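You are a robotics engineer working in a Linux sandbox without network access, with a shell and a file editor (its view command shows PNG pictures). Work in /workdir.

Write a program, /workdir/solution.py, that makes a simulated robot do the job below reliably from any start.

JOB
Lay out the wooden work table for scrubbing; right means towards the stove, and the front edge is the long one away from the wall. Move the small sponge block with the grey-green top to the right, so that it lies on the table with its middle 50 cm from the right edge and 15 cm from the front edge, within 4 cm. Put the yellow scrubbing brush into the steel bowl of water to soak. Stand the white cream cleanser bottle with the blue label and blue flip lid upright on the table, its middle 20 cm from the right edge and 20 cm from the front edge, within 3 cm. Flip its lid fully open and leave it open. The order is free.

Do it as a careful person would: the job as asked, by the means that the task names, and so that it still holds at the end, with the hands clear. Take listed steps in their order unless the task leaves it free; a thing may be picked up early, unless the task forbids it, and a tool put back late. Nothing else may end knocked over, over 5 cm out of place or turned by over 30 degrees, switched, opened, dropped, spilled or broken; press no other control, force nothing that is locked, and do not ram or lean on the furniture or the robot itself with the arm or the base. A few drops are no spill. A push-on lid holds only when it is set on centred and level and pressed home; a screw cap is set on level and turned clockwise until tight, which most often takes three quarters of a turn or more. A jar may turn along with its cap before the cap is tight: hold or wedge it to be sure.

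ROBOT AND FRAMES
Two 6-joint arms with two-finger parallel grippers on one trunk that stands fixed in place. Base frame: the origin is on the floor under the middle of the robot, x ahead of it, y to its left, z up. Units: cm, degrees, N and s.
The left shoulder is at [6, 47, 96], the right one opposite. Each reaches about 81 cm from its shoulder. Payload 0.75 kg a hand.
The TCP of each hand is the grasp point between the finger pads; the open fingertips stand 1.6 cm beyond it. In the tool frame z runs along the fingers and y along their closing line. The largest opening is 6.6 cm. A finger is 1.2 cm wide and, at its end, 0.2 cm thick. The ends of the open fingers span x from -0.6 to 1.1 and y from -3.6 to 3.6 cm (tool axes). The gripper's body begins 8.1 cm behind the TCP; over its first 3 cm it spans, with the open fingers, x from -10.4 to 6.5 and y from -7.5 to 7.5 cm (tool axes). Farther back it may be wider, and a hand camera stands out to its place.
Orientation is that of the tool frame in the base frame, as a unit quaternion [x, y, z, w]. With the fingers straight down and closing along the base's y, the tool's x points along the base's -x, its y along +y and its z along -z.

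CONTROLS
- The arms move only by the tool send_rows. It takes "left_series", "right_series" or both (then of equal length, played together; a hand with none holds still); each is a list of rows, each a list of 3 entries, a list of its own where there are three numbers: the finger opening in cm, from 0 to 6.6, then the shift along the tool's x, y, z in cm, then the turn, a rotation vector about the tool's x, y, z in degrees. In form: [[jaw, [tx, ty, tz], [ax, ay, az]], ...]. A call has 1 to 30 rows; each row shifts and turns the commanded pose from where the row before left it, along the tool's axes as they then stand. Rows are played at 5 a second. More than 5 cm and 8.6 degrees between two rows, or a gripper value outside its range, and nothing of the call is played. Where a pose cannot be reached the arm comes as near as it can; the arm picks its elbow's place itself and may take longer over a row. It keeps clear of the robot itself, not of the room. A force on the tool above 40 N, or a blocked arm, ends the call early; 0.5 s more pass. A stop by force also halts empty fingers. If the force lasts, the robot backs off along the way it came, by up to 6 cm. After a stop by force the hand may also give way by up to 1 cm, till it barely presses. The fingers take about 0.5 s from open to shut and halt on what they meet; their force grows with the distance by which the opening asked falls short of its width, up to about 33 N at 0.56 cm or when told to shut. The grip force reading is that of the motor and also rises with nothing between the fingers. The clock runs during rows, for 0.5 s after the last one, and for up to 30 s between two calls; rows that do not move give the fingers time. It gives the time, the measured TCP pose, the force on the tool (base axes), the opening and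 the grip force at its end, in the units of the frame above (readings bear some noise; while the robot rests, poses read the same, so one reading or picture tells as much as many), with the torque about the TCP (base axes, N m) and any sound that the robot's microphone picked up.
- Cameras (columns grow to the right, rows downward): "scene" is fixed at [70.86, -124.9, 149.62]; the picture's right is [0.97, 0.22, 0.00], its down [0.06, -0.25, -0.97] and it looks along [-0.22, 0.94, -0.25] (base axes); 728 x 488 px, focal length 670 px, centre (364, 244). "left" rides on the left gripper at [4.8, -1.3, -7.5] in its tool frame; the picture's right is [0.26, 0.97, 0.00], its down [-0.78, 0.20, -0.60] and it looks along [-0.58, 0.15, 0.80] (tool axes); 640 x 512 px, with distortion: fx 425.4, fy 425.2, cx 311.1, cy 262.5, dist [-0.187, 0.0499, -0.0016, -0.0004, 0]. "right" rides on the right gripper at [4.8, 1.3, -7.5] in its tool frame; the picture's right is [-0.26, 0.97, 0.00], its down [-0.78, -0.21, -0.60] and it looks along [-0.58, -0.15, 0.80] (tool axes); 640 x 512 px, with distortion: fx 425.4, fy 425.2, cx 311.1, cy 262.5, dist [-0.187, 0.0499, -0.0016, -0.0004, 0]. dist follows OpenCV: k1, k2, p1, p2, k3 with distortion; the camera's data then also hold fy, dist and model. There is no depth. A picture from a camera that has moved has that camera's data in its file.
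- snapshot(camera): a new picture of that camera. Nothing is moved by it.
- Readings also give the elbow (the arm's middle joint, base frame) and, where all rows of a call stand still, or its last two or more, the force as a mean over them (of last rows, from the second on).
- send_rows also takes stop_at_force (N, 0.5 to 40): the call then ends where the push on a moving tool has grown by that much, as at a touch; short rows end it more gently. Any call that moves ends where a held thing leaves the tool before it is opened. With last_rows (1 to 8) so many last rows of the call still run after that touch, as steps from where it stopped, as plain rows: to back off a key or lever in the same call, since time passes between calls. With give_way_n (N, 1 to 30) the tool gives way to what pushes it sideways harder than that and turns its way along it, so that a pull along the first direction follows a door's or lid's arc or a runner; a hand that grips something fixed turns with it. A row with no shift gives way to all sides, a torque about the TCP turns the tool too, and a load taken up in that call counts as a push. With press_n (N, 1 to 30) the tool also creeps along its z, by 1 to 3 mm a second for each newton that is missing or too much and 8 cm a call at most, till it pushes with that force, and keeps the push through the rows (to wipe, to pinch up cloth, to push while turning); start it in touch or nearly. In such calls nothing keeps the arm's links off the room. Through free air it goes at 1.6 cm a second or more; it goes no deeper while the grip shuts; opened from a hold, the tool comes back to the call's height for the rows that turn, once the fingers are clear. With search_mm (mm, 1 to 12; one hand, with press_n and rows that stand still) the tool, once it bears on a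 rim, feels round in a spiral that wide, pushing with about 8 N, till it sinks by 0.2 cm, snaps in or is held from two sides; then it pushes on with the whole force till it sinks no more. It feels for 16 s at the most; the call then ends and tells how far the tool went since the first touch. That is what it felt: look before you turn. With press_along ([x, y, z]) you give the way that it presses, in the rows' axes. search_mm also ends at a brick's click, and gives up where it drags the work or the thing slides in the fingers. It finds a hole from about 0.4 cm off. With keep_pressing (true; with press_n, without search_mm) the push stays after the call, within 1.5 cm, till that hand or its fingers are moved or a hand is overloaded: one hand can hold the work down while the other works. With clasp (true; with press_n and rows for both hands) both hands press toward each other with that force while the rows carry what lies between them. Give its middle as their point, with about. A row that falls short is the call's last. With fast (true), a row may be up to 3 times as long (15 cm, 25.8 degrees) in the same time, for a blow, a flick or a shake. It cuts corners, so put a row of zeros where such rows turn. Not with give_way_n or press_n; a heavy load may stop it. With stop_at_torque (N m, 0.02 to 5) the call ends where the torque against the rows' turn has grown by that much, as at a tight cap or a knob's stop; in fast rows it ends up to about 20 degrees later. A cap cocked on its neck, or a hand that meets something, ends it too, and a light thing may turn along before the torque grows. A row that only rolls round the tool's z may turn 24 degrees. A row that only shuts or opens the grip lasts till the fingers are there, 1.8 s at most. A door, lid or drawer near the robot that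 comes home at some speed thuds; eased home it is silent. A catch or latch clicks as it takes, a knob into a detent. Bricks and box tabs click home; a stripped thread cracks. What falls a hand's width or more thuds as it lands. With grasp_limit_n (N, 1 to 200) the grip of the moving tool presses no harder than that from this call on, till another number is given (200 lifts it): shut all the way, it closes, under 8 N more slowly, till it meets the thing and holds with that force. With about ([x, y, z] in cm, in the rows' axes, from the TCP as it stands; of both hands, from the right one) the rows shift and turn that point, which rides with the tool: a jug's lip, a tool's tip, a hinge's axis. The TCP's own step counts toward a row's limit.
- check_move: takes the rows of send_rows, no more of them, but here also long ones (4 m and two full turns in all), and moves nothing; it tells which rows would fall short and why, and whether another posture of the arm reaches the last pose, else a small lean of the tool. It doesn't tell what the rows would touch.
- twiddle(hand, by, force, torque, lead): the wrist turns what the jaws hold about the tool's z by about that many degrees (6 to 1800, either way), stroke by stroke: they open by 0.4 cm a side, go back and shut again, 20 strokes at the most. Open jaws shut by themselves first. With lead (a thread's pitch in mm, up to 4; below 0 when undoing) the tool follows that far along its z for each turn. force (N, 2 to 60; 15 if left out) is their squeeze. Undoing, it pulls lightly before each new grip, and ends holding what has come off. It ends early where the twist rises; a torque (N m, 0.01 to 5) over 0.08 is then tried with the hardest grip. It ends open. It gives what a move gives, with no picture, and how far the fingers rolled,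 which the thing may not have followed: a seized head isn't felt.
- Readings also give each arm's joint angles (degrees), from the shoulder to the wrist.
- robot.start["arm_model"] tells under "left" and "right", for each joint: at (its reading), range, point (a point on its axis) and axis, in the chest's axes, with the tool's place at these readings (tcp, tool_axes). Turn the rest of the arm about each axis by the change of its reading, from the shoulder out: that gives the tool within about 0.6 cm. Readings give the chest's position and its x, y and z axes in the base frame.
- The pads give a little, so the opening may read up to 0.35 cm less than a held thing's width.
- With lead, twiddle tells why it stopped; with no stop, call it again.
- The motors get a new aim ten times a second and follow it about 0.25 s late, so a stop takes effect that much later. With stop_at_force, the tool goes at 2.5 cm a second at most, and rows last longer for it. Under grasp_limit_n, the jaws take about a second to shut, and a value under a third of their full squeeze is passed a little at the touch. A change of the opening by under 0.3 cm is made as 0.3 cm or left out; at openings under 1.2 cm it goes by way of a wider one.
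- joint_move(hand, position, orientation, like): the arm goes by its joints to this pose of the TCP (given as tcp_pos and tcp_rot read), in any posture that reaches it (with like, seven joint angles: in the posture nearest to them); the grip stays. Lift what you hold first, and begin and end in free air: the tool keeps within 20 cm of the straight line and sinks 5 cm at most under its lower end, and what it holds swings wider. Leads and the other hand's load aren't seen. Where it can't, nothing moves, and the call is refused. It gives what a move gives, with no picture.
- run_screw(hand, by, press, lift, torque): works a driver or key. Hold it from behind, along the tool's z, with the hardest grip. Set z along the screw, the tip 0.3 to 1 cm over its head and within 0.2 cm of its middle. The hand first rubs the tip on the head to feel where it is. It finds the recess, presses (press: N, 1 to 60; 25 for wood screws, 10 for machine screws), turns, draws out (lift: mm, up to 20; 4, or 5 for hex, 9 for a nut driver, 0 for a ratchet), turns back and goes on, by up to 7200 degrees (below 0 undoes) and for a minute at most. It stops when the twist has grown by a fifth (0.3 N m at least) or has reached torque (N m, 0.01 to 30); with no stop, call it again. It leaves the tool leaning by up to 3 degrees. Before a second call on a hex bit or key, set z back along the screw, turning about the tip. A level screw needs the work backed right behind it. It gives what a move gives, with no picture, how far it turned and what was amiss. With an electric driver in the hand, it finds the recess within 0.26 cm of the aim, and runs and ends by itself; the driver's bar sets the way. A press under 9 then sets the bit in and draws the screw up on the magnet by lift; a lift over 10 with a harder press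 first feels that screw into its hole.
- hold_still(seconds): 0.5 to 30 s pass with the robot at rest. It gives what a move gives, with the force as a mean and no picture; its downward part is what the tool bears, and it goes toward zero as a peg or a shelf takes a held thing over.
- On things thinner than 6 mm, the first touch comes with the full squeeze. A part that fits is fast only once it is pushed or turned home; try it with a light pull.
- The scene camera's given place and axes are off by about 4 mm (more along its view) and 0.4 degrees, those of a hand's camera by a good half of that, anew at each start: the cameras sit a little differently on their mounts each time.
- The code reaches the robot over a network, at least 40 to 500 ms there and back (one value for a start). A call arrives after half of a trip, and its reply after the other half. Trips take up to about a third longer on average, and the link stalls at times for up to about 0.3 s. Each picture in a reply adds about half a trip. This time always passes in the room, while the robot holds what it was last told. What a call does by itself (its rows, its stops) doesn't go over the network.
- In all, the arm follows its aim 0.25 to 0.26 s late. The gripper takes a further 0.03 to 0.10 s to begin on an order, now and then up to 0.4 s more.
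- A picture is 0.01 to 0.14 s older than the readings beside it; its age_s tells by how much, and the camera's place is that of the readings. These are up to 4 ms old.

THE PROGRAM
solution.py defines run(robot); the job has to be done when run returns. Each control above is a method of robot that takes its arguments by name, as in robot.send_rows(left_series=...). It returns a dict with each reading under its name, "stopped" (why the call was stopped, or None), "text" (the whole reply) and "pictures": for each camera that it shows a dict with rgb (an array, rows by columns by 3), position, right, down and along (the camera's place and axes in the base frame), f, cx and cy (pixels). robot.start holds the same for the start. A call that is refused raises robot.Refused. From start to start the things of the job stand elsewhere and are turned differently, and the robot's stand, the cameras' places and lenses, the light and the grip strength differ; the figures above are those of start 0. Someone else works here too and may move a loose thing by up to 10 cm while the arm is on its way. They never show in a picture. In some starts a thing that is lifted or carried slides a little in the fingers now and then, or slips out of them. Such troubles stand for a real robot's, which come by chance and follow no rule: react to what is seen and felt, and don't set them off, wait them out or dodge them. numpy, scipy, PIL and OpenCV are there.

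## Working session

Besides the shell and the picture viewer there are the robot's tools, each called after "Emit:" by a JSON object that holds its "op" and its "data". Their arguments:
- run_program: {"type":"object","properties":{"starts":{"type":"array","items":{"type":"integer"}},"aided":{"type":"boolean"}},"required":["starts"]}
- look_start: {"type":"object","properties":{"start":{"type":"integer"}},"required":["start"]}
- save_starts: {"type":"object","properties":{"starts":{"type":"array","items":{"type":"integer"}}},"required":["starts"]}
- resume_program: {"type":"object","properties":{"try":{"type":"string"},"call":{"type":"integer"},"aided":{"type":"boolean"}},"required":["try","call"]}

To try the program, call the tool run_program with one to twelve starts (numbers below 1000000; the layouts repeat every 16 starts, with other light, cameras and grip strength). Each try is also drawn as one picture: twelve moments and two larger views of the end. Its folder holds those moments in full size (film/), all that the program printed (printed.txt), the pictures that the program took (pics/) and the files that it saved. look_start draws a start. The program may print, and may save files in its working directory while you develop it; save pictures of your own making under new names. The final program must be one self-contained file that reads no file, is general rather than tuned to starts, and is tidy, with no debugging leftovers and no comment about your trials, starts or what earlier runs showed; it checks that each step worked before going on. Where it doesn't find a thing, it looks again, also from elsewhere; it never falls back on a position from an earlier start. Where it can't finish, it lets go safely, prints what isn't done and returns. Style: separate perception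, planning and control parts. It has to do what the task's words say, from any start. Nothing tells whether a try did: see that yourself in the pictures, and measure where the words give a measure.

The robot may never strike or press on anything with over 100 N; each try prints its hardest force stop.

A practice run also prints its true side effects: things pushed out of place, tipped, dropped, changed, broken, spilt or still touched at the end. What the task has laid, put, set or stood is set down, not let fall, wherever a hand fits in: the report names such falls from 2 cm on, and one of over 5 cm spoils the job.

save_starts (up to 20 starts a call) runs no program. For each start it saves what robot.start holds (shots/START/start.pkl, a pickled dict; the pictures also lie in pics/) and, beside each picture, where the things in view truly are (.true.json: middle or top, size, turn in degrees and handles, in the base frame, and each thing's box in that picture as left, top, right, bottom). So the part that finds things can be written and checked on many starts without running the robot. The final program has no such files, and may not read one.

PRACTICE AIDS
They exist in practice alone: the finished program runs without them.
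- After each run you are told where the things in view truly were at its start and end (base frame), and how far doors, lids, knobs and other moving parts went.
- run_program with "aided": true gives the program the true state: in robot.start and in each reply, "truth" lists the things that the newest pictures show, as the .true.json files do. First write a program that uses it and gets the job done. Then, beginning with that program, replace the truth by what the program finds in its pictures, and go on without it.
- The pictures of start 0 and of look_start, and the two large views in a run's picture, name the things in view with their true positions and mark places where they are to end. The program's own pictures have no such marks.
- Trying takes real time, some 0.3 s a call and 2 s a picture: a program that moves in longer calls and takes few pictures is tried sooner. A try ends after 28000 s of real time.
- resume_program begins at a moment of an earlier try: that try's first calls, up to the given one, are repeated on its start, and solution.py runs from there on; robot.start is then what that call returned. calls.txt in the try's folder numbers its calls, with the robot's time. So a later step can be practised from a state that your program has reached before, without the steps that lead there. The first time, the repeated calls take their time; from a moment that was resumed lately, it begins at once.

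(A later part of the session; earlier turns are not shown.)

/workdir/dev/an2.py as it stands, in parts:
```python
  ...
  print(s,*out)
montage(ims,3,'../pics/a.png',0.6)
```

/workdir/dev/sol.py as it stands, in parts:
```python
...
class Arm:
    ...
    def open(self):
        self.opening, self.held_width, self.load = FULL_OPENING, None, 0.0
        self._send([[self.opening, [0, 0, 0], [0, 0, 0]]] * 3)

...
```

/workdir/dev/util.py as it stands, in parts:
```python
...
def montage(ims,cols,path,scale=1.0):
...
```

Emit:
{"op": "run_program", "data": {"starts": [0,1,2,4,7,8,9,10,11,13,15,19], "aided": true}}

```text
start 0: the program ran to its end; ended at 253 s after 115 calls; force stops 0; side effects: none; picture: runs/018_start0/film.png
truly, at the start (base frame, cm): white scrub sponge middle [41.0, 48.5, 91.4]; work table top [61.0, 23.5, 90.0], turned -90.0 degrees; scrubbing brush middle [33.3, -7.9, 94.2], turned -24.0 degrees; steel mixing bowl middle [68.0, 26.4, 95.0], turned 91.0 degrees; cream cleanser middle [53.6, -1.7, 100.3], turned -90.0 degrees; cream cleanser flip lid middle [53.6, -1.7, 111.0], turned to -0.0 degrees (shut 0.0, open 150.0)
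truly, at the end (base frame, cm): white scrub sponge middle [38.4, 12.2, 91.4]; work table top [61.0, 23.5, 90.0], turned -90.0 degrees; scrubbing brush middle [68.0, 26.4, 97.7], turned -21.0 degrees; steel mixing bowl middle [68.0, 26.4, 95.0], turned 91.0 degrees; cream cleanser middle [45.2, -18.4, 100.3], turned -44.0 degrees; cream cleanser flip lid middle [48.0, -15.6, 111.4], turned to 150.0 degrees (shut 0.0, open 150.0)
truly, parts that move: cream cleanser flip lid turns from 0 (shut) to 150 (open) degrees: -0 at the start, -0 to 150 on the way, 150 at the end; cooktop spray trigger turns from 0 (shut) to 24 (open) degrees: -0 at the start, -0 to -0 on the way, -0 at the end; right table drawer slides from 0 (shut) to 360 (open) mm: 0 at the start, 0 to 0 on the way, 0 at the end; kitchen cleaner spray bottle trigger turns from 0 (shut) to 20 (open) degrees: -0 at the start, -0 to -0 on the way, -0 at the end
The table is laid out.

start 1: the program ran to its end; ended at 384 s after 182 calls; force stops 0; side effects: none; picture: runs/018_start1/film.png
truly, at the start (base frame, cm): white scrub sponge middle [41.0, 48.5, 91.4]; scrubbing brush middle [32.4, -22.7, 94.2], turned 17.0 degrees; steel mixing bowl middle [59.8, 29.4, 95.0], turned 11.0 degrees; cream cleanser middle [50.1, 0.7, 100.3], turned -90.0 degrees; cream cleanser flip lid middle [50.1, 0.7, 111.0], turned to -0.0 degrees (shut 0.0, open 150.0)
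truly, at the end (base frame, cm): white scrub sponge middle [36.3, 14.1, 91.4]; scrubbing brush middle [59.4, 29.6, 97.6], turned 156.0 degrees; steel mixing bowl middle [59.5, 29.5, 95.0], turned 10.0 degrees; cream cleanser middle [40.6, -15.6, 100.3], turned -34.0 degrees; cream cleanser flip lid middle [42.9, -12.4, 111.4], turned to 150.0 degrees (shut 0.0, open 150.0)
truly, parts that move: cream cleanser flip lid turns from 0 (shut) to 150 (open) degrees: -0 at the start, -0 to 150 on the way, 150 at the end; cooktop spray trigger turns from 0 (shut) to 24 (open) degrees: -0 at the start, -0 to -0 on the way, -0 at the end; right table drawer slides from 0 (shut) to 360 (open) mm: 0 at the start, 0 to 0 on the way, 0 at the end; kitchen cleaner spray bottle trigger turns from 0 (shut) to 20 (open) degrees: -0 at the start, -0 to -0 on the way, -0 at the end
brush: the bowl is not where it was
The table is laid out.

start 2: the program ran to its end; ended at 260 s after 112 calls; force stops 0; side effects: none; picture: runs/018_start2/film.png
truly, at the start (base frame, cm): white scrub sponge middle [41.0, 48.5, 91.4]; scrubbing brush middle [30.7, -13.0, 94.2], turned 72.0 degrees; steel mixing bowl middle [58.9, 21.7, 95.0], turned -155.0 degrees; cream cleanser middle [47.3, 0.1, 100.3], turned -90.0 degrees; cream cleanser flip lid middle [47.3, 0.1, 111.0], turned to -0.0 degrees (shut 0.0, open 150.0)
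truly, at the end (base frame, cm): white scrub sponge middle [37.6, 13.4, 91.4]; scrubbing brush middle [58.8, 21.9, 95.2], turned 136.0 degrees; steel mixing bowl middle [58.9, 21.7, 95.0], turned -154.0 degrees; cream cleanser middle [44.1, -17.6, 100.3], turned -58.0 degrees; cream cleanser flip lid middle [47.4, -15.5, 111.4], turned to 150.0 degrees (shut 0.0, open 150.0)
truly, parts that move: cream cleanser flip lid turns from 0 (shut) to 150 (open) degrees: -0 at the start, -0 to 150 on the way, 150 at the end; cooktop spray trigger turns from 0 (shut) to 24 (open) degrees: -0 at the start, -0 to -0 on the way, -0 at the end; kitchen cleaner spray bottle trigger turns from 0 (shut) to 20 (open) degrees: -0 at the start, -0 to -0 on the way, -0 at the end
The table is laid out.

start 4: the program ran to its end; ended at 279 s after 131 calls; force stops 0; side effects: none; picture: runs/018_start4/film.png
truly, at the start (base frame, cm): white scrub sponge middle [46.0, 43.5, 91.4]; work table top [66.0, 18.5, 90.0], turned -90.0 degrees; scrubbing brush middle [39.9, -13.5, 94.2], turned 41.0 degrees; steel mixing bowl middle [66.5, 24.4, 95.0], turned 63.0 degrees; cream cleanser middle [51.9, -6.7, 100.3], turned -90.0 degrees; cream cleanser flip lid middle [51.9, -6.7, 111.0], turned to -0.0 degrees (shut 0.0, open 150.0)
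truly, at the end (base frame, cm): white scrub sponge middle [42.7, 9.0, 91.4]; work table top [66.0, 18.5, 90.0], turned -90.0 degrees; scrubbing brush middle [66.4, 24.5, 97.6], turned -25.0 degrees; steel mixing bowl middle [66.5, 24.4, 95.0], turned 64.0 degrees; cream cleanser middle [48.5, -21.7, 100.3], turned -64.0 degrees; cream cleanser flip lid middle [52.0, -20.0, 111.4], turned to 150.0 degrees (shut 0.0, open 150.0)
truly, parts that move: cream cleanser flip lid turns from 0 (shut) to 150 (open) degrees: -0 at the start, -0 to 150 on the way, 150 at the end; right table drawer slides from 0 (shut) to 360 (open) mm: 0 at the start, 0 to 0 on the way, 0 at the end; cooktop spray trigger turns from 0 (shut) to 24 (open) degrees: -0 at the start, -0 to -0 on the way, -0 at the end
The table is laid out.

start 7: the program ran to its end; ended at 433 s after 200 calls; force stops 0; side effects: none; picture: runs/018_start7/film.png
truly, at the start (base frame, cm): white scrub sponge middle [41.0, 48.5, 91.4]; scrubbing brush middle [38.7, -21.9, 94.2], turned -155.0 degrees; steel mixing bowl middle [57.4, 30.5, 95.0], turned -78.0 degrees; cream cleanser middle [51.5, -0.9, 100.3], turned -90.0 degrees; cream cleanser flip lid middle [51.5, -0.9, 111.0], turned to -0.0 degrees (shut 0.0, open 150.0)
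truly, at the end (base frame, cm): white scrub sponge middle [36.3, 12.6, 91.4]; scrubbing brush middle [57.3, 30.6, 97.6], turned -22.0 degrees; steel mixing bowl middle [57.4, 30.5, 95.0], turned -78.0 degrees; cream cleanser middle [44.3, -17.2, 100.3], turned -46.0 degrees; cream cleanser flip lid middle [47.2, -14.4, 111.4], turned to 150.0 degrees (shut 0.0, open 150.0)
truly, parts that move: cream cleanser flip lid turns from 0 (shut) to 150 (open) degrees: -0 at the start, -0 to 150 on the way, 150 at the end; cooktop spray trigger turns from 0 (shut) to 24 (open) degrees: -0 at the start, -0 to -0 on the way, -0 at the end; right table drawer slides from 0 (shut) to 360 (open) mm: 0 at the start, 0 to 0 on the way, 0 at the end; kitchen cleaner spray bottle trigger turns from 0 (shut) to 20 (open) degrees: -0 at the start, -0 to -0 on the way, -0 at the end; left table drawer slides from 0 (shut) to 360 (open) mm: 0 at the start, 0 to 0 on the way, 0 at the end
bottle: the cap is not in sight
The table is laid out.

start 8: the program ran to its end; ended at 345 s after 147 calls; force stops 0; side effects: none; picture: runs/018_start8/film.png
truly, at the start (base frame, cm): white scrub sponge middle [41.0, 48.5, 91.4]; scrubbing brush middle [37.2, -15.1, 94.2], turned -116.0 degrees; steel mixing bowl middle [56.6, 19.8, 95.0], turned 67.0 degrees; cream cleanser middle [48.6, -0.2, 100.3], turned -90.0 degrees; cream cleanser flip lid middle [48.6, -0.2, 111.0], turned to -0.0 degrees (shut 0.0, open 150.0); left table drawer middle [48.2, 50.5, 76.7], slid to 0.0 (shut 0.0, open 36.0)
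truly, at the end (base frame, cm): white scrub sponge middle [40.3, 15.4, 91.4]; scrubbing brush middle [56.6, 19.8, 97.7], turned -21.0 degrees; steel mixing bowl middle [56.6, 19.8, 95.0], turned 67.0 degrees; cream cleanser middle [44.4, -16.7, 100.3], turned -57.0 degrees; cream cleanser flip lid middle [47.7, -14.6, 111.4], turned to 150.0 degrees (shut 0.0, open 150.0); left table drawer middle [48.2, 50.5, 76.7], slid to 0.0 (shut 0.0, open 36.0)
truly, parts that move: cream cleanser flip lid turns from 0 (shut) to 150 (open) degrees: -0 at the start, -0 to 150 on the way, 150 at the end; left table drawer slides from 0 (shut) to 360 (open) mm: 0 at the start, 0 to 0 on the way, 0 at the end; cooktop spray trigger turns from 0 (shut) to 24 (open) degrees: -0 at the start, -0 to -0 on the way, -0 at the end; right table drawer slides from 0 (shut) to 360 (open) mm: 0 at the start, 0 to 0 on the way, 0 at the end
brush: the brush has moved
The table is laid out.

start 9: the program ran to its end; ended at 320 s after 155 calls; force stops 0; side effects: none; picture: runs/018_start9/film.png
truly, at the start (base frame, cm): white scrub sponge middle [41.0, 48.5, 91.4]; scrubbing brush middle [31.1, -24.3, 94.2], turned 5.0 degrees; steel mixing bowl middle [62.2, 27.7, 95.0], turned 3.0 degrees; cream cleanser middle [46.8, -1.4, 100.3], turned -90.0 degrees; cream cleanser flip lid middle [46.8, -1.4, 111.0], turned to -0.0 degrees (shut 0.0, open 150.0)
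truly, at the end (base frame, cm): white scrub sponge middle [38.8, 13.0, 91.4]; scrubbing brush middle [62.2, 27.8, 97.6], turned -21.0 degrees; steel mixing bowl middle [62.2, 27.7, 95.0], turned 3.0 degrees; cream cleanser middle [44.9, -18.1, 100.3], turned -64.0 degrees; cream cleanser flip lid middle [48.4, -16.3, 111.4], turned to 150.0 degrees (shut 0.0, open 150.0)
truly, parts that move: cream cleanser flip lid turns from 0 (shut) to 150 (open) degrees: -0 at the start, -0 to 150 on the way, 150 at the end; cooktop spray trigger turns from 0 (shut) to 24 (open) degrees: -0 at the start, -0 to -0 on the way, -0 at the end; right table drawer slides from 0 (shut) to 360 (open) mm: 0 at the start, 0 to 0 on the way, 0 at the end; kitchen cleaner spray bottle trigger turns from 0 (shut) to 20 (open) degrees: -0 at the start, -0 to -0 on the way, -0 at the end
bottle: the cap is not in sight
The table is laid out.

start 10: the program ran to its end; ended at 344 s after 150 calls; force stops 0; side effects: none; picture: runs/018_start10/film.png
truly, at the start (base frame, cm): white scrub sponge middle [46.0, 43.5, 91.4]; scrubbing brush middle [34.6, -14.1, 94.2], turned -120.0 degrees; steel mixing bowl middle [68.4, 19.0, 95.0], turned -111.0 degrees; cream cleanser middle [56.0, -3.9, 100.3], turned -90.0 degrees; cream cleanser flip lid middle [56.0, -3.9, 111.0], turned to -0.0 degrees (shut 0.0, open 150.0)
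truly, at the end (base frame, cm): white scrub sponge middle [44.5, 8.0, 91.4]; scrubbing brush middle [68.4, 18.9, 97.7], turned -35.0 degrees; steel mixing bowl middle [68.4, 18.9, 95.0], turned -112.0 degrees; cream cleanser middle [50.2, -22.5, 100.3], turned -57.0 degrees; cream cleanser flip lid middle [53.5, -20.3, 111.4], turned to 150.0 degrees (shut 0.0, open 150.0)
truly, parts that move: cream cleanser flip lid turns from 0 (shut) to 150 (open) degrees: -0 at the start, -0 to 150 on the way, 150 at the end; right table drawer slides from 0 (shut) to 360 (open) mm: 0 at the start, 0 to 0 on the way, 0 at the end; cooktop spray trigger turns from 0 (shut) to 24 (open) degrees: -0 at the start, -0 to -0 on the way, -0 at the end
brush: the brush has moved
The table is laid out.

start 11: the program ran to its end; ended at 249 s after 116 calls; force stops 0; side effects: bowl was pushed out of place; picture: runs/018_start11/film.png
truly, at the start (base frame, cm): white scrub sponge middle [41.0, 48.5, 91.4]; work table top [61.0, 23.5, 90.0], turned -90.0 degrees; scrubbing brush middle [33.6, -3.6, 94.2], turned -169.0 degrees; steel mixing bowl middle [52.0, 19.4, 95.0], turned -69.0 degrees; cream cleanser middle [49.1, -0.2, 100.3], turned -90.0 degrees; cream cleanser flip lid middle [49.1, -0.2, 111.0], turned to -0.0 degrees (shut 0.0, open 150.0)
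truly, at the end (base frame, cm): white scrub sponge middle [39.5, 13.0, 91.4]; scrubbing brush middle [53.1, 16.7, 95.2], turned -164.0 degrees; steel mixing bowl middle [53.4, 17.3, 95.0], turned -39.0 degrees; cream cleanser middle [45.1, -16.9, 100.3], turned -57.0 degrees; cream cleanser flip lid middle [48.4, -14.7, 111.4], turned to 150.0 degrees (shut 0.0, open 150.0)
truly, parts that move: cream cleanser flip lid turns from 0 (shut) to 150 (open) degrees: -0 at the start, -0 to 150 on the way, 150 at the end; right table drawer slides from 0 (shut) to 360 (open) mm: 0 at the start, 0 to 0 on the way, 0 at the end; cooktop spray trigger turns from 0 (shut) to 24 (open) degrees: -0 at the start, -0 to -0 on the way, -0 at the end
The table is laid out.

start 13: the program ran to its end; ended at 277 s after 138 calls; force stops 0; side effects: none; picture: runs/018_start13/film.png
truly, at the start (base frame, cm): white scrub sponge middle [41.0, 48.5, 91.4]; scrubbing brush middle [38.7, -14.8, 94.2], turned 36.0 degrees; steel mixing bowl middle [64.8, 23.1, 95.0], turned 128.0 degrees; cream cleanser middle [53.6, -0.1, 100.3], turned -90.0 degrees; cream cleanser flip lid middle [53.6, -0.1, 111.0], turned to -0.0 degrees (shut 0.0, open 150.0)
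truly, at the end (base frame, cm): white scrub sponge middle [37.7, 13.6, 91.4]; scrubbing brush middle [64.9, 23.1, 97.7], turned -21.0 degrees; steel mixing bowl middle [64.8, 23.1, 95.0], turned 128.0 degrees; cream cleanser middle [42.8, -17.1, 100.3], turned -39.0 degrees; cream cleanser flip lid middle [45.3, -14.0, 111.4], turned to 150.0 degrees (shut 0.0, open 150.0)
truly, parts that move: cream cleanser flip lid turns from 0 (shut) to 150 (open) degrees: -0 at the start, -0 to 150 on the way, 150 at the end; cooktop spray trigger turns from 0 (shut) to 24 (open) degrees: -0 at the start, -0 to -0 on the way, -0 at the end; right table drawer slides from 0 (shut) to 360 (open) mm: 0 at the start, 0 to 0 on the way, 0 at the end; kitchen cleaner spray bottle trigger turns from 0 (shut) to 20 (open) degrees: -0 at the start, -0 to -0 on the way, -0 at the end
The table is laid out.

start 15: the program ran to its end; ended at 302 s after 143 calls; force stops 0; side effects: none; picture: runs/018_start15/film.png
truly, at the start (base frame, cm): white scrub sponge middle [41.0, 43.5, 91.4]; work table top [61.0, 18.5, 90.0], turned -90.0 degrees; scrubbing brush middle [49.6, -19.5, 94.2], turned 59.0 degrees; steel mixing bowl middle [66.0, 21.0, 95.0], turned 77.0 degrees; cream cleanser middle [51.7, -3.2, 100.3], turned -90.0 degrees; cream cleanser flip lid middle [51.7, -3.2, 111.0], turned to -0.0 degrees (shut 0.0, open 150.0); scouring pad middle [67.0, 48.5, 90.5]
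truly, at the end (base frame, cm): white scrub sponge middle [39.2, 7.1, 91.4]; work table top [61.0, 18.5, 90.0], turned -90.0 degrees; scrubbing brush middle [65.8, 21.1, 97.6], turned -9.0 degrees; steel mixing bowl middle [66.0, 21.0, 95.0], turned 77.0 degrees; cream cleanser middle [44.8, -23.0, 100.3], turned -50.0 degrees; cream cleanser flip lid middle [47.8, -20.5, 111.4], turned to 150.0 degrees (shut 0.0, open 150.0)
truly, parts that move: cream cleanser flip lid turns from 0 (shut) to 150 (open) degrees: -0 at the start, -0 to 150 on the way, 150 at the end; right table drawer slides from 0 (shut) to 360 (open) mm: 0 at the start, 0 to 0 on the way, 0 at the end; cooktop spray trigger turns from 0 (shut) to 24 (open) degrees: -0 at the start, -0 to -0 on the way, -0 at the end
The table is laid out.

start 19: the program ran to its end; ended at 292 s after 149 calls; force stops 1, the hardest at 40 N; side effects: none; picture: runs/018_start19/film.png
truly, at the start (base frame, cm): white scrub sponge middle [46.0, 43.5, 91.4]; work table top [66.0, 18.5, 90.0], turned -90.0 degrees; scrubbing brush middle [49.1, -20.4, 94.2], turned -113.0 degrees; steel mixing bowl middle [69.8, 19.8, 95.0], turned 66.0 degrees; cream cleanser middle [51.4, -5.6, 100.3], turned -90.0 degrees; cream cleanser flip lid middle [51.4, -5.6, 111.0], turned to -0.0 degrees (shut 0.0, open 150.0)
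truly, at the end (base frame, cm): white scrub sponge middle [44.2, 8.4, 91.4]; work table top [66.0, 18.5, 90.0], turned -90.0 degrees; scrubbing brush middle [69.7, 19.7, 97.6], turned -11.0 degrees; steel mixing bowl middle [69.8, 19.8, 95.0], turned 66.0 degrees; cream cleanser middle [49.6, -21.8, 100.3], turned -70.0 degrees; cream cleanser flip lid middle [53.3, -20.5, 111.4], turned to 150.0 degrees (shut 0.0, open 150.0)
truly, parts that move: cream cleanser flip lid turns from 0 (shut) to 150 (open) degrees: -0 at the start, -0 to 150 on the way, 150 at the end; cooktop spray trigger turns from 0 (shut) to 24 (open) degrees: -0 at the start, -0 to -0 on the way, -0 at the end; kitchen cleaner spray bottle trigger turns from 0 (shut) to 20 (open) degrees: -0 at the start, -0 to -0 on the way, -0 at the end
stop 29 2 (right hand): the force on the tool passed its limit at 40
The table is laid out.
```

```bash
cd /workdir/runs; for s in 0 1 2 4 7 8 9 10 11 13 15 19; do echo "-- $s: $(grep -E "find_corner" 018_start$s/log.txt | sed -E 's/find_corner //; s/ 90\. *\].*/]/' | tr '\n' ' ')"; grep -E "bottle_stands (True|False \[)|fit bowl|STOP|SOUND" 018_start$s/log.txt | cut -c1-130; grep -B1 TROUBLE 018_start$s/log.txt | cut -c1-150; done
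```

```text
-- 0: [10] [ 24.3 -38.5 ] [12] [ 23.9 -37.7 ] [87] [ 24.7 -37.7 ] [111] [ 24.3 -37.7 ] 
[28] fit bowl 0.51 [66.8 25.9 89.2] h-1 t0  skew [ 0.4 -3.2 -4.6] true [68.0, 26.4, 95.0] 91.0 tilt 0
[87] == bottle_stands True [ 0.7 -0.8  0.3]
[111] == bottle_stands True [ 0.9 -0.9  0.3]
-- 1: [10] [ 22.5 -36.6 ] [12] [ 21.3 -35.  ] [154] [ 23.7 -37.4 ] [178] [ 23.3 -37.4 ] 
[42] fit bowl 0.40 [57.4 28.6 88.9] h-2 t0  skew [-2.   6.8  3.4] true [59.8, 29.4, 95.0] 11.0 tilt 0
[73] fit bowl 0.64 [60.9 29.2 88.7] h0 t0  skew [-5.9 -0.3  3.7] true [59.8, 29.4, 95.0] 11.0 tilt 0
[154] == bottle_stands True [-1.5 -0.4  0.4]
[178] == bottle_stands True [-1.9 -0.4  0.6]
[48]     left move [ 30.1  -6.7 101.1] err [-0.  -0.  -0.8] q [23. 75.  4. 45.] w 6.61
[48] TROUBLE the bowl is not where it was
-- 2: [10] [ 23.2 -38.5 ] [12] [ 23.2 -37.3 ] [84] [ 24.4 -38.1 ] [108] [ 24.  -38.1 ] 
[28] fit bowl 0.65 [59.5 21.6 90. ] h-1 t0  skew [-5.3  3.   2.9] true [58.9, 21.7, 95.0] -155.0 tilt 0
[84] == bottle_stands True [-0.5  0.2  0.6]
[108] == bottle_stands True [-0.5  0.2  0.7]
-- 4: [10] [ 28.7 -43.4 ] [12] [ 27.9 -41.  ] [103] [ 29.1 -42.5 ] [127] [ 29.1 -42.5 ] 
[45] fit bowl 0.80 [66.2 24.5 90.2] h-2 t0  skew [-1.4  0.5  0.7] true [66.5, 24.4, 95.0] 63.0 tilt 0
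[103] == bottle_stands True [-0.8  1.   0.5]
[127] == bottle_stands True [-0.9  1.   0.6]
-- 7: [10] [ 23.5 -39.2 ] [12] [ 21.5 -37.2 ] [126] [ 24.3 -38.4 ] [148] [ 23.9 -38.4 ] [170] [ 23.9 -38.  ] [196] [ 23.9 -38.  ] 
[45] fit bowl 0.67 [56.8 30.6 89.2] h0 t0  skew [-3.6  0.4  1.9] true [57.4, 30.5, 95.0] -78.0 tilt 0
[126] == bottle_stands False [ 1.8 -1.1 -0.2]
[148] == bottle_stands False [-3.3  2.4 -0.1]
[170] == bottle_stands True [-0.   0.4 -0. ]
[196] == bottle_stands True [ 0.   0.2 -0. ]
[75] read_cap bottle 0.68 [43.5 -2.  90.4] h-159 t5 115 skew [-4.7  1.8 -1.5] true [44.8, -3.3, 100.3] -68.0 tilt 1 lid -0.0
[75] TROUBLE the cap is not in sight
-- 8: [10] [ 23.3 -37.3 ] [12] [ 23.8 -36.1 ] [117] [ 23.7 -37.3 ] [143] [ 23.7 -37.3 ] 
[59] fit bowl 0.96 [56.3 19.4 90.5] h-2 t0  skew [-0.4  2.7 -2.3] true [56.6, 19.8, 95.0] 67.0 tilt 0
[117] == bottle_stands True [-0.1  1.   0.3]
[143] == bottle_stands True [-0.2  1.1  0.4]
[18] fit brush 0.00 [ 38.4 -15.3  90.3] h-126 t0  skew [-1.5 -0.1 -0.3] true [42.0, -21.6, 94.2] -119.0 tilt 0
[18] TROUBLE the brush has moved
-- 9: [10] [ 23.3 -39.  ] [12] [ 23.7 -37.4 ] [126] [ 24.5 -37.8 ] [151] [ 24.5 -37.8 ] 
[47] fit bowl 0.96 [62.1 27.3 90.3] h3 t0  skew [-1.   1.4 -0.8] true [62.2, 27.7, 95.0] 3.0 tilt 0
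[126] == bottle_stands True [ 0.5 -0.5  0. ]
[151] == bottle_stands True [ 0.6 -0.4  0. ]
[75] read_cap bottle 0.68 [44.7 -2.9 90.4] h-170 t2 120 skew [-1.6  0.9  0. ] true [44.9, -3.6, 100.3] -81.0 tilt 1 lid -0.0
[75] TROUBLE the cap is not in sight
-- 10: [10] [ 28.4 -43.9 ] [12] [ 29.3 -41.9 ] [121] [ 29.3 -42.3 ] [146] [ 29.3 -42.7 ] 
[59] fit bowl 0.99 [68.5 18.6 88.9] h3 t0  skew [ 3.2 -1.7 -4.8] true [68.4, 19.0, 95.0] -111.0 tilt 0
[121] == bottle_stands True [ 0.9 -0.1  0.1]
[146] == bottle_stands True [0.8 0.2 0.3]
[17] fit brush 0.00 [ 35.9 -15.3  90.6] h-125 t0  skew [-0.2  0.3 -2. ] true [38.9, -22.0, 94.2] -119.0 tilt 0
[17] TROUBLE the brush has moved
-- 11: [12] [ 24.3 -36.8 ] [14] [ 24.3 -36.4 ] [88] [ 23.9 -37.6 ] [112] [ 23.9 -37.6 ] 
[31] fit bowl 0.49 [50.8 19.7 89.8] h3 t0  skew [-2.9  1.   0.5] true [52.0, 19.4, 95.0] -69.0 tilt 0
[88] == bottle_stands True [1.  1.  1.1]
[112] == bottle_stands True [0.9 1.  1.2]
-- 13: [10] [ 22.8 -37.9 ] [12] [ 22.4 -36.7 ] [107] [ 24.  -37.9 ] [134] [ 24.  -37.9 ] 
[45] fit bowl 0.84 [64.2 22.5 90.7] h1 t0  skew [-1.7  2.9 -0.9] true [64.8, 23.1, 95.0] 128.0 tilt 0
[107] == bottle_stands True [-1.5  0.5  0.6]
[134] == bottle_stands True [-1.5  0.5  0.6]
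-- 15: [10] [ 23.8 -44.4 ] [12] [ 23.8 -42.4 ] [115] [ 24.6 -42.8 ] [139] [ 24.6 -42.8 ] 
[48] fit bowl 1.00 [65.6 20.3 90. ] h2 t0  skew [ 1.3 -1.4 -1.5] true [66.0, 21.0, 95.0] 77.0 tilt 0
[115] == bottle_stands True [ 0.4 -0.3 -0.5]
[139] == bottle_stands True [ 0.2 -0.3 -0.5]
-- 19: [10] [ 28.9 -43.9 ] [12] [ 29.3 -41.5 ] [116] [ 29.3 -43.1 ] [145] [ 29.3 -43.1 ] 
[29] STOP stopped in row 2 (right hand): the force on the tool passed its limit at 40 N (the readings are from after the stop); th
[55] fit bowl 0.99 [69.4 20.  89.7] h-1 t0  skew [-2.2  1.4  0.1] true [69.8, 19.8, 95.0] 66.0 tilt 0
[116] == bottle_stands True [0.2 0.9 0.8]
[145] == bottle_stands True [0.  0.9 1. ]
```

```bash
cd /workdir/runs; sed -n '/== soak_brush/,/== bottle_stands/p' 018_start11/log.txt | cut -c1-200 | head -40; echo;  sed -n '/== soak_brush/,/== bottle_stands/p' 018_start2/log.txt | cut -c1-200 | head -40
```

```text
[5] == soak_brush
[5] route right to [ 38. -22. 130.] n47 gap 4.5 zmax 130 (0.0s)
[6]     right _realign [ 30.1 -47.  115.8]  q [-19.  91.   0. 109.] w 6.59
[8] detect brush None
[8] detect bottle 0.86 [49.  -1.  91.2] h2 t0  skew [-0.6  1.  -1.9] true [49.1, -0.2, 100.3] -90.0 tilt 0 lid -0.0
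[8] route right to [ 28. -20. 128.] n10 gap 4.5 zmax 130 (0.0s)
[10] detect brush 0.96 [33.1 -3.4 91.5] h-169 t0  skew [ 0.   1.9 -1.4] true [33.6, -3.6, 94.2] -169.0 tilt 0
[10] route right to [ 38. -26. 119.] n28 gap 4.5 zmax 128 (0.0s)
[12] find_corner [ 24.3 -36.8  90. ] h-0 t0 (0.0s)
[12] route right to [ 30.5 -33.1 133.7] n31 gap 4.5 zmax 134 (0.0s)
[14] find_corner [ 24.3 -36.4  90. ] h-0 t0 (0.0s)
[14] best_pick left 0.60 at [34.1 -3.2 98.5] head -9 pitch 58 x [-0.8 -0.3 -0.5] -> at [ 52.6  19.4 100.1] head -32 pitch 58 x [-0.9  0.1 -0.5] (0.1s)
[14] best_pick left 0.60 at [34.1 -3.2 98.5] head -9 pitch 58 x [-0.8 -0.3 -0.5] -> at [ 52.6  19.4 100.1] head -32 pitch 58 x [-0.9  0.1 -0.5] (0.1s)
[14] route right to [ 30. -47. 116.] n46 gap 4.5 zmax 134 (0.0s)
[15] route left to [ 21.6  -4.1 103.5] n42 gap 4.5 zmax 126 (0.0s)
[17] confirm brush 0.93 [34.  -2.8 89.7] h-169 t0 skew [-2.8  1.7  0.5] true [33.6, -3.6, 94.2] -169.0 tilt 0
[19]     left move [ 32.7  -2.2 100.2] err [ 0.   0.  -0.3] q [32. 60. 32. 76.] w 6.59
[20] fit brush 0.76 [35.1 -2.5 89.7] h-170 t0  skew [-3.5  2.6  0.6] true [33.6, -3.6, 94.2] -169.0 tilt 0
[21]     left move [ 33.8  -1.8 100.4] err [ 0.   0.1 -0.1] q [32. 61. 32. 75.] w 6.59
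[24]     left move [36.1 -2.3 96.8] err [-0.   0.   0.1] q [35. 62. 33. 70.] w 6.59
[25]     left close [36.  -2.3 96.9]  q [35. 63. 33. 69.] w 2.3
[27]     left move [36.  -2.3 99.8] err [-0.   0.   0.1] q [34. 58. 32. 73.] w 2.3
[27] == bowl_stayed
[28] peeking [-5.2  3.   2. ] 15 (0.1s)
[28] route left to [ 47.5  22.4 112.1] n54 gap 3.2 zmax 126 (0.2s)
[31] fit bowl 0.49 [50.8 19.7 89.8] h3 t0  skew [-2.9  1.   0.5] true [52.0, 19.4, 95.0] -69.0 tilt 0
[31] == bowl_stayed True 
[31] route left to [ 52.6  19.4 110.1] n28 gap 4.3 zmax 117 (0.1s)
[33]     left move [ 52.6  19.5 102. ] err [-0.1  0.1 -0.1] q [15. 83.  5. 49.] w 2.26
[34]     left move [ 53.   19.5 100.1] err [0.3 0.1 0.3] q [16. 86.  5. 44.] w 2.3
[35]     left rest [53.  19.6 99.9]  q [16. 86.  5. 44.] w 2.26
[36]     left open [52.9 19.6 99.8]  q [16. 87.  5. 44.] w 6.59
[37]     left move [ 49.5  21.6 105. ] err [-0.2  0.1 -0.6] q [ 8. 88.  4. 52.] w 6.59
[37] == brush_soaks
[37] route left to [ 37.1  28.4 126. ] n41 gap 3.1 zmax 126 (0.0s)
[39] confirm bowl 0.90 [51.6 19.7 89.7] h2 t0 skew [-3.  -0.2  0.9] true [51.9, 19.4, 95.0] -71.0 tilt 0
[39] brush_in True (0.0s)
[39] == brush_soaks True 
[39] == bottle_stands

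[5] == soak_brush
[5] route right to [ 38. -22. 130.] n47 gap 4.5 zmax 130 (0.0s)
[6]     right _realign [ 30.1 -47.  115.8]  q [-19.  91.  -0. 109.] w 6.6
[8] detect brush 0.99 [ 30.2 -13.7  90.8] h72 t0  skew [ 1.9  1.1 -1. ] true [30.7, -13.0, 94.2] 72.0 tilt 0
[8] detect bottle 0.91 [47.  -1.  90.8] h1 t0  skew [ 1.7  0.1 -1. ] true [47.3, 0.1, 100.3] -90.0 tilt 0 lid -0.0
[8] route right to [ 38. -26. 119.] n24 gap 4.5 zmax 130 (0.0s)
[10] find_corner [ 23.2 -38.5  90. ] h0 t0 (0.0s)
[10] route right to [ 29.4 -34.6 133.7] n33 gap 4.5 zmax 134 (0.0s)
[12] find_corner [ 23.2 -37.3  90. ] h0 t0 (0.0s)
[12] best_pick left 0.49 at [ 29.9 -14.6  97.8] head -94 pitch 49 x [ 0.4  0.7 -0.6] -> at [ 59.6  21.2 100.3] head -22 pitch 49 x [-0.5  0.6 -0.6] (0.1s)
[12] best_pick left 0.49 at [ 29.9 -14.6  97.8] head -94 pitch 49 x [ 0.4  0.7 -0.6] -> at [ 59.6  21.2 100.3] head -22 pitch 49 x [-0.5  0.6 -0.6] (0.1s)
[12] route right to [ 30. -47. 116.] n44 gap 4.5 zmax 134 (0.0s)
[13] route left to [ 33.2  -1.6 101.3] n86 gap 3.8 zmax 126 (0.1s)
[16] confirm brush 0.80 [ 30.  -13.7  89.1] h71 t0 skew [-6.7  3.9  2.8] true [30.7, -13.0, 94.2] 72.0 tilt 0
[17]     left move [ 30.  -11.8  99.2] err [ 0.  -0.  -0.3] q [ 39.  50. -19.  62.] w 6.6
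[18] fit brush 0.64 [ 30.7 -12.8  89.1] h72 t0  skew [-5.7  4.5  2.8] true [30.7, -13.0, 94.2] 72.0 tilt 0
[20]     left move [ 29.9 -11.7  99.4] err [-0.1  0.1 -0.1] q [ 38.  51. -19.  61.] w 6.6
[22]     left move [ 29.9 -14.8  95.9] err [ 0.2 -0.1 -0.2] q [ 47.  42. -18.  61.] w 6.6
[23]     left close [ 29.9 -14.8  96.1]  q [ 47.  42. -19.  61.] w 2.26
[25]     left move [ 30.  -14.8  98.6] err [ 0.1  0.  -0.4] q [ 49.  34. -17.  68.] w 2.26
[25] == bowl_stayed
[26] peeking [-16.1   8.1   7. ] 15 (0.1s)
[26] route left to [ 43.5  29.3 117.3] n51 gap 2.6 zmax 117 (0.1s)
[28] fit bowl 0.65 [59.5 21.6 90. ] h-1 t0  skew [-5.3  3.   2.9] true [58.9, 21.7, 95.0] -155.0 tilt 0
[28] == bowl_stayed True 
[28] route left to [ 59.6  21.2 110.3] n22 gap 4.3 zmax 118 (0.0s)
[31]     left move [ 59.7  21.2 101.6] err [ 0.1  0.  -0.6] q [22. 78. 13. 39.] w 2.26
[32]     left move [ 59.8  21.1 100.7] err [ 0.2 -0.1  0.8] q [22. 81. 14. 34.] w 2.26
[33]     left rest [ 59.8  20.9 100.7]  q [22. 81. 14. 34.] w 2.26
[34]     left open [ 59.8  21.  100.6]  q [22. 81. 14. 34.] w 6.55
[35]     left move [ 55.3  22.7 105.2] err [-0.  -0.1 -0.6] q [11. 88. 14. 39.] w 6.55
[35] == brush_soaks
[35] route left to [ 43.5  29.1 126. ] n49 gap 3.5 zmax 126 (0.0s)
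[37] confirm bowl 0.90 [58.8 21.9 90. ] h-1 t0 skew [-5.2  2.4  1. ] true [58.9, 21.7, 95.0] -154.0 tilt 0
[37] brush_in True (0.0s)
[37] == brush_soaks True 
[37] == bottle_stands
```

```bash
cd /workdir/runs; sed -n '/== flip_lid/,$p' 018_start11/log.txt | cut -c1-170 | head -75; sed -n '/^\[2[4-9]\]/p;/^\[3[0-9]\]/p' 018_start19/log.txt | cut -c1-170; cd ../dev; python3 - <<'EOF'
from util import *
fs=['018_start7/o075_bottle','018_start9/o075_bottle','018_start1/o042_bowl','018_start11/o031_bowl','018_start2/o037_bowl','018_start11/o039_bowl']
ims=[]
for f in fs:
    im=np.array(Image.open(f'../runs/{f}.png').convert('RGB')); cv2.putText(im,f,(5,20),0,0.7,(0,255,0),2); ims.append(im)
montage(ims,3,'../pics/a.png',0.7)
EOF
```

```text
[57] == flip_lid
[57] route left to [ 44.2   5.8 110.3] n29 gap 4.5 zmax 116 (0.0s)
[58] == lid_is_open
[59] read_cap bottle 0.98 [43.8 -2.4 89.9] h17 t1 0 skew [-0.1  0.6 -0.1] true [44.4, -2.7, 100.3] -73.0 tilt 1 lid -0.0
[59] == lid_is_open False 
[62]     left move [ 43.3   2.2 109.5] err [-0.1 -0.   0.2] q [ 18.  89. -89.  48.] w 6.59
[62] == lid_is_open
[63] read_cap bottle 0.97 [43.9 -2.6 89.9] h17 t1 0 skew [0.2 1.  0.1] true [44.4, -2.7, 100.3] -73.0 tilt 1 lid -0.0
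[63] == lid_is_open False 
[66]     left move [ 44.   -2.1 108.5] err [0.  0.  0.1] q [ 25.  82. -90.  44.] w 6.59
[69]     left push_up [ 45.7  -1.8 111.5]  q [ 26.  72. -77.  48.] w 6.59
[71]     left move [ 51.   -1.4 115.5] err [ 0.3  0.2 -0.5] q [ 35.  50. -71.  54.] w 6.59
[72]     left move [ 50.    7.3 117.6] err [-0.2 -0.   0.2] q [ 22.  67. -76.  60.] w 6.59
[73]     left move [ 43.    6.8 110.1] err [-0.1  0.1 -0.1] q [ 13.  96. -89.  53.] w 6.59
[74]     right open [ 44.8  -3.4 103.8]  q [35. 73. 84. 74.] w 6.55
[75]     right close [ 44.8  -3.4 103.8]  q [35. 73. 84. 74.] w 4.49
[76]     right rest [ 44.8  -3.4 103.8]  q [35. 73. 84. 74.] w 4.49
[76] == lid_is_open
[77] read_cap bottle 0.92 [44.4 -2.7 89.8] h17 t1 150 skew [0.5 1.2 3.5] true [44.4, -2.8, 100.3] -73.0 tilt 1 lid 150.0
[77] == lid_is_open True 
[77] route left to [ 30.  47. 116.] n28 gap 4.5 zmax 116 (0.0s)
[78] == carry_bottle
[78] pivot_before_sweep 0 (0.2s)
[79]     right rest [ 44.8  -3.4 103.8]  q [35. 73. 84. 74.] w 4.49
[84]     right rest [ 45.  -17.1 104.5]  q [ 34.  72.  73. 101.] w 4.45
[85]     right open [ 45.  -17.1 104.5]  q [ 34.  72.  73. 101.] w 6.59
[86]     right move [ 49.8 -24.6 105.9] err [ 0.2 -0.1 -0.6] q [ 42.  56.  72. 112.] w 6.59
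[86] == bottle_stands
[86] route right to [ 30.5 -32.7 133.7] n61 gap 4.5 zmax 140 (0.0s)
[88] confirm bottle 0.71 [ 45.  -16.8  91.1] h32 t0 skew [ 0.3  1.1 -1.7] true [45.1, -16.9, 100.3] -57.0 tilt 0 lid 150.0
[88] find_corner [ 23.9 -37.6  90. ] h-0 t0 (0.0s)
[88] == bottle_stands True [1.  1.  1.1]
[88] == sponge_lies
[88] == sponge_lies False 
[88] == move_sponge
[88] best_pick left 0.84 at [40.3 48.7 92.6] head 84 pitch 62 x [-0.1 -0.9 -0.5] -> at [39.7 13.5 92.2] head 39 pitch 62 x [-0.7 -0.6 -0.5] (0.0s)
[88] route right to [ 30. -47. 116.] n46 gap 4.5 zmax 134 (0.0s)
[89] route left to [39.1 36.5 99.3] n36 gap 3.3 zmax 116 (0.0s)
[91] confirm sponge 0.98 [41.2 48.2 90.6] h84 t0 skew [-1.4 -1.4  0.5] true [41.0, 48.5, 91.4]  tilt 
[92]     left move [40.9 46.3 96.3] err [-0.1  0.  -0. ] q [  4. 109.  30.  76.] w 6.59
[93] fit sponge 0.99 [41.1 48.4 90.6] h84 t0  skew [-0.6 -2.1  0.4] true [41.0, 48.5, 91.4]  tilt 
[94]     left move [40.8 46.5 96. ] err [-0.1 -0.  -0.3] q [  5. 109.  28.  76.] w 6.59
[95]     left move [42.9 46.2 96.3] err [-0.  -0.  -0.2] q [ 24.  84.  22. 104.] w 6.59
[96]     left move [42.9 47.5 93.6] err [-0.1  0.  -0.4] q [25. 87. 23. 99.] w 6.59
[97]     left move [40.7 47.6 93.8] err [-0.1 -0.1 -0.3] q [21. 93. 23. 97.] w 6.59
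[98]     left move [38.9 48.5 92.8] err [-0.2 -0.   0. ] q [  3. 117.  30.  68.] w 6.59
[99]     left close [39.  48.4 92.8]  q [  3. 117.  30.  68.] w 4.49
[100]     left move [38.8 48.4 95.2] err [-0.2 -0.  -0.4] q [  1. 115.  29.  73.] w 4.49
[100] route left to [39.7 13.5 95. ] n36 gap 0.1 zmax 95 (0.0s)
[102]     left move [39.5 13.6 93.6] err [-0.2  0.1 -0.6] q [27. 79. 27. 80.] w 4.17
[103]     left move [39.7 13.6 92.1] err [-0.   0.1  0.3] q [28. 81. 28. 77.] w 4.17
[104]     left rest [39.7 13.6 92.1]  q [28. 81. 28. 77.] w 4.17
[105]     left open [39.7 13.6 92. ]  q [28. 81. 28. 77.] w 6.55
[106]     left move [36.7 11.5 97.9] err [-0.4 -0.  -0.3] q [26. 73. 26. 88.] w 6.59
[106] == sponge_lies
[106] route left to [ 32.4  20.8 101.8] n31 gap 3.7 zmax 102 (0.0s)
[108] confirm sponge 0.98 [38.9 14.1 89.8] h35 t0 skew [-2.   0.8  1.7] true [39.5, 13.0, 91.4]  tilt 
[108] == sponge_lies True 
[108] == brush_soaks
[108] route left to [ 37.   28.4 126. ] n47 gap 4.5 zmax 126 (0.0s)
[110] confirm bowl 0.88 [53.1 18.2 89.3] h3 t0 skew [-1.8  0.1  1.7] true [53.4, 17.3, 95.0] -39.0 tilt 0
[110] brush_in True (0.0s)
[110] == brush_soaks True 
[110] == bottle_stands
[110] route right to [ 30.5 -32.7 133.7] n46 gap 4.5 zmax 134 (0.0s)
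[112] confirm bottle 0.73 [ 44.9 -16.8  91.2] h33 t0 skew [ 0.2  1.2 -1.6] true [45.1, -16.9, 100.3] -57.0 tilt 0 lid 150.0
[112] find_corner [ 23.9 -37.6  90. ] h-0 t0 (0.0s)
[112] == bottle_stands True [0.9 1.  1.2]
[112] == sponge_lies
[112] route left to [ 32.4  20.8 101.8] n47 gap 4.5 zmax 126 (0.0s)
[114] confirm sponge 0.98 [38.9 14.1 89.8] h35 t0 skew [-2.   0.8  1.4] true [39.5, 13.0, 91.4]  tilt 
[114] == sponge_lies True 
[114] route left to [ 30.  47. 116.] n36 gap 4.5 zmax 116 (0.0s)
[115] route right to [ 30. -47. 116.] n46 gap 4.5 zmax 134 (0.0s)
[116] cpu 39.216659866
[25]     right move [ 49.2 -19.6 101. ] err [ 0. -0.  0.] q [17. 80. -3. 63.] w 2.59
[25] route right to [37.6 -9.3 99.8] n42 gap 1.8 zmax 101 (0.1s)
[27]     right move [37.6 -9.4 98.5] err [-0.  -0.1 -0.5] q [20. 80. 16. 71.] w 2.59
[29] STOP stopped in row 2 (right hand): the force on the tool passed its limit at 40 N (the readings are from after the stop); the commanded pose is now the me
[30]     right _realign [37.7 -9.1 98.1]  q [18. 83. 17. 66.] w 2.59
[32]     right move [37.7 -9.1 98.1] err [0.1 0.2 1.5] q [19. 82. 17. 67.] w 2.59
[33]     right rest [37.7 -9.1 98.1]  q [19. 82. 17. 67.] w 2.59
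[34]     right open [37.7 -9.2 98.1]  q [19. 82. 17. 67.] w 6.58
[35]     right move [ 37.9 -11.7 104.2] err [-0.  -0.1 -0.5] q [15. 76. 16. 78.] w 6.58
[35] best_pick left 0.29 at [35.7 -7.6 96.9] head -42 pitch 42 x [ 0.5 -0.5  0.7] -> at [66.  20.4 99.6] head -12 pitch 42 x [ 0.7 -0.1  0.7] (0.0s)
[35] route right to [ 30. -47. 116.] n33 gap 4.5 zmax 116 (0.0s)
[36] route left to [ 32.8  -4.9 110.5] n52 gap 4.5 zmax 116 (0.0s)
[38] confirm brush 0.99 [38.8 -9.3 89.8] h-42 t0 skew [-1.   0.6  0.2] true [38.4, -9.5, 94.2] -42.0 tilt 0
```

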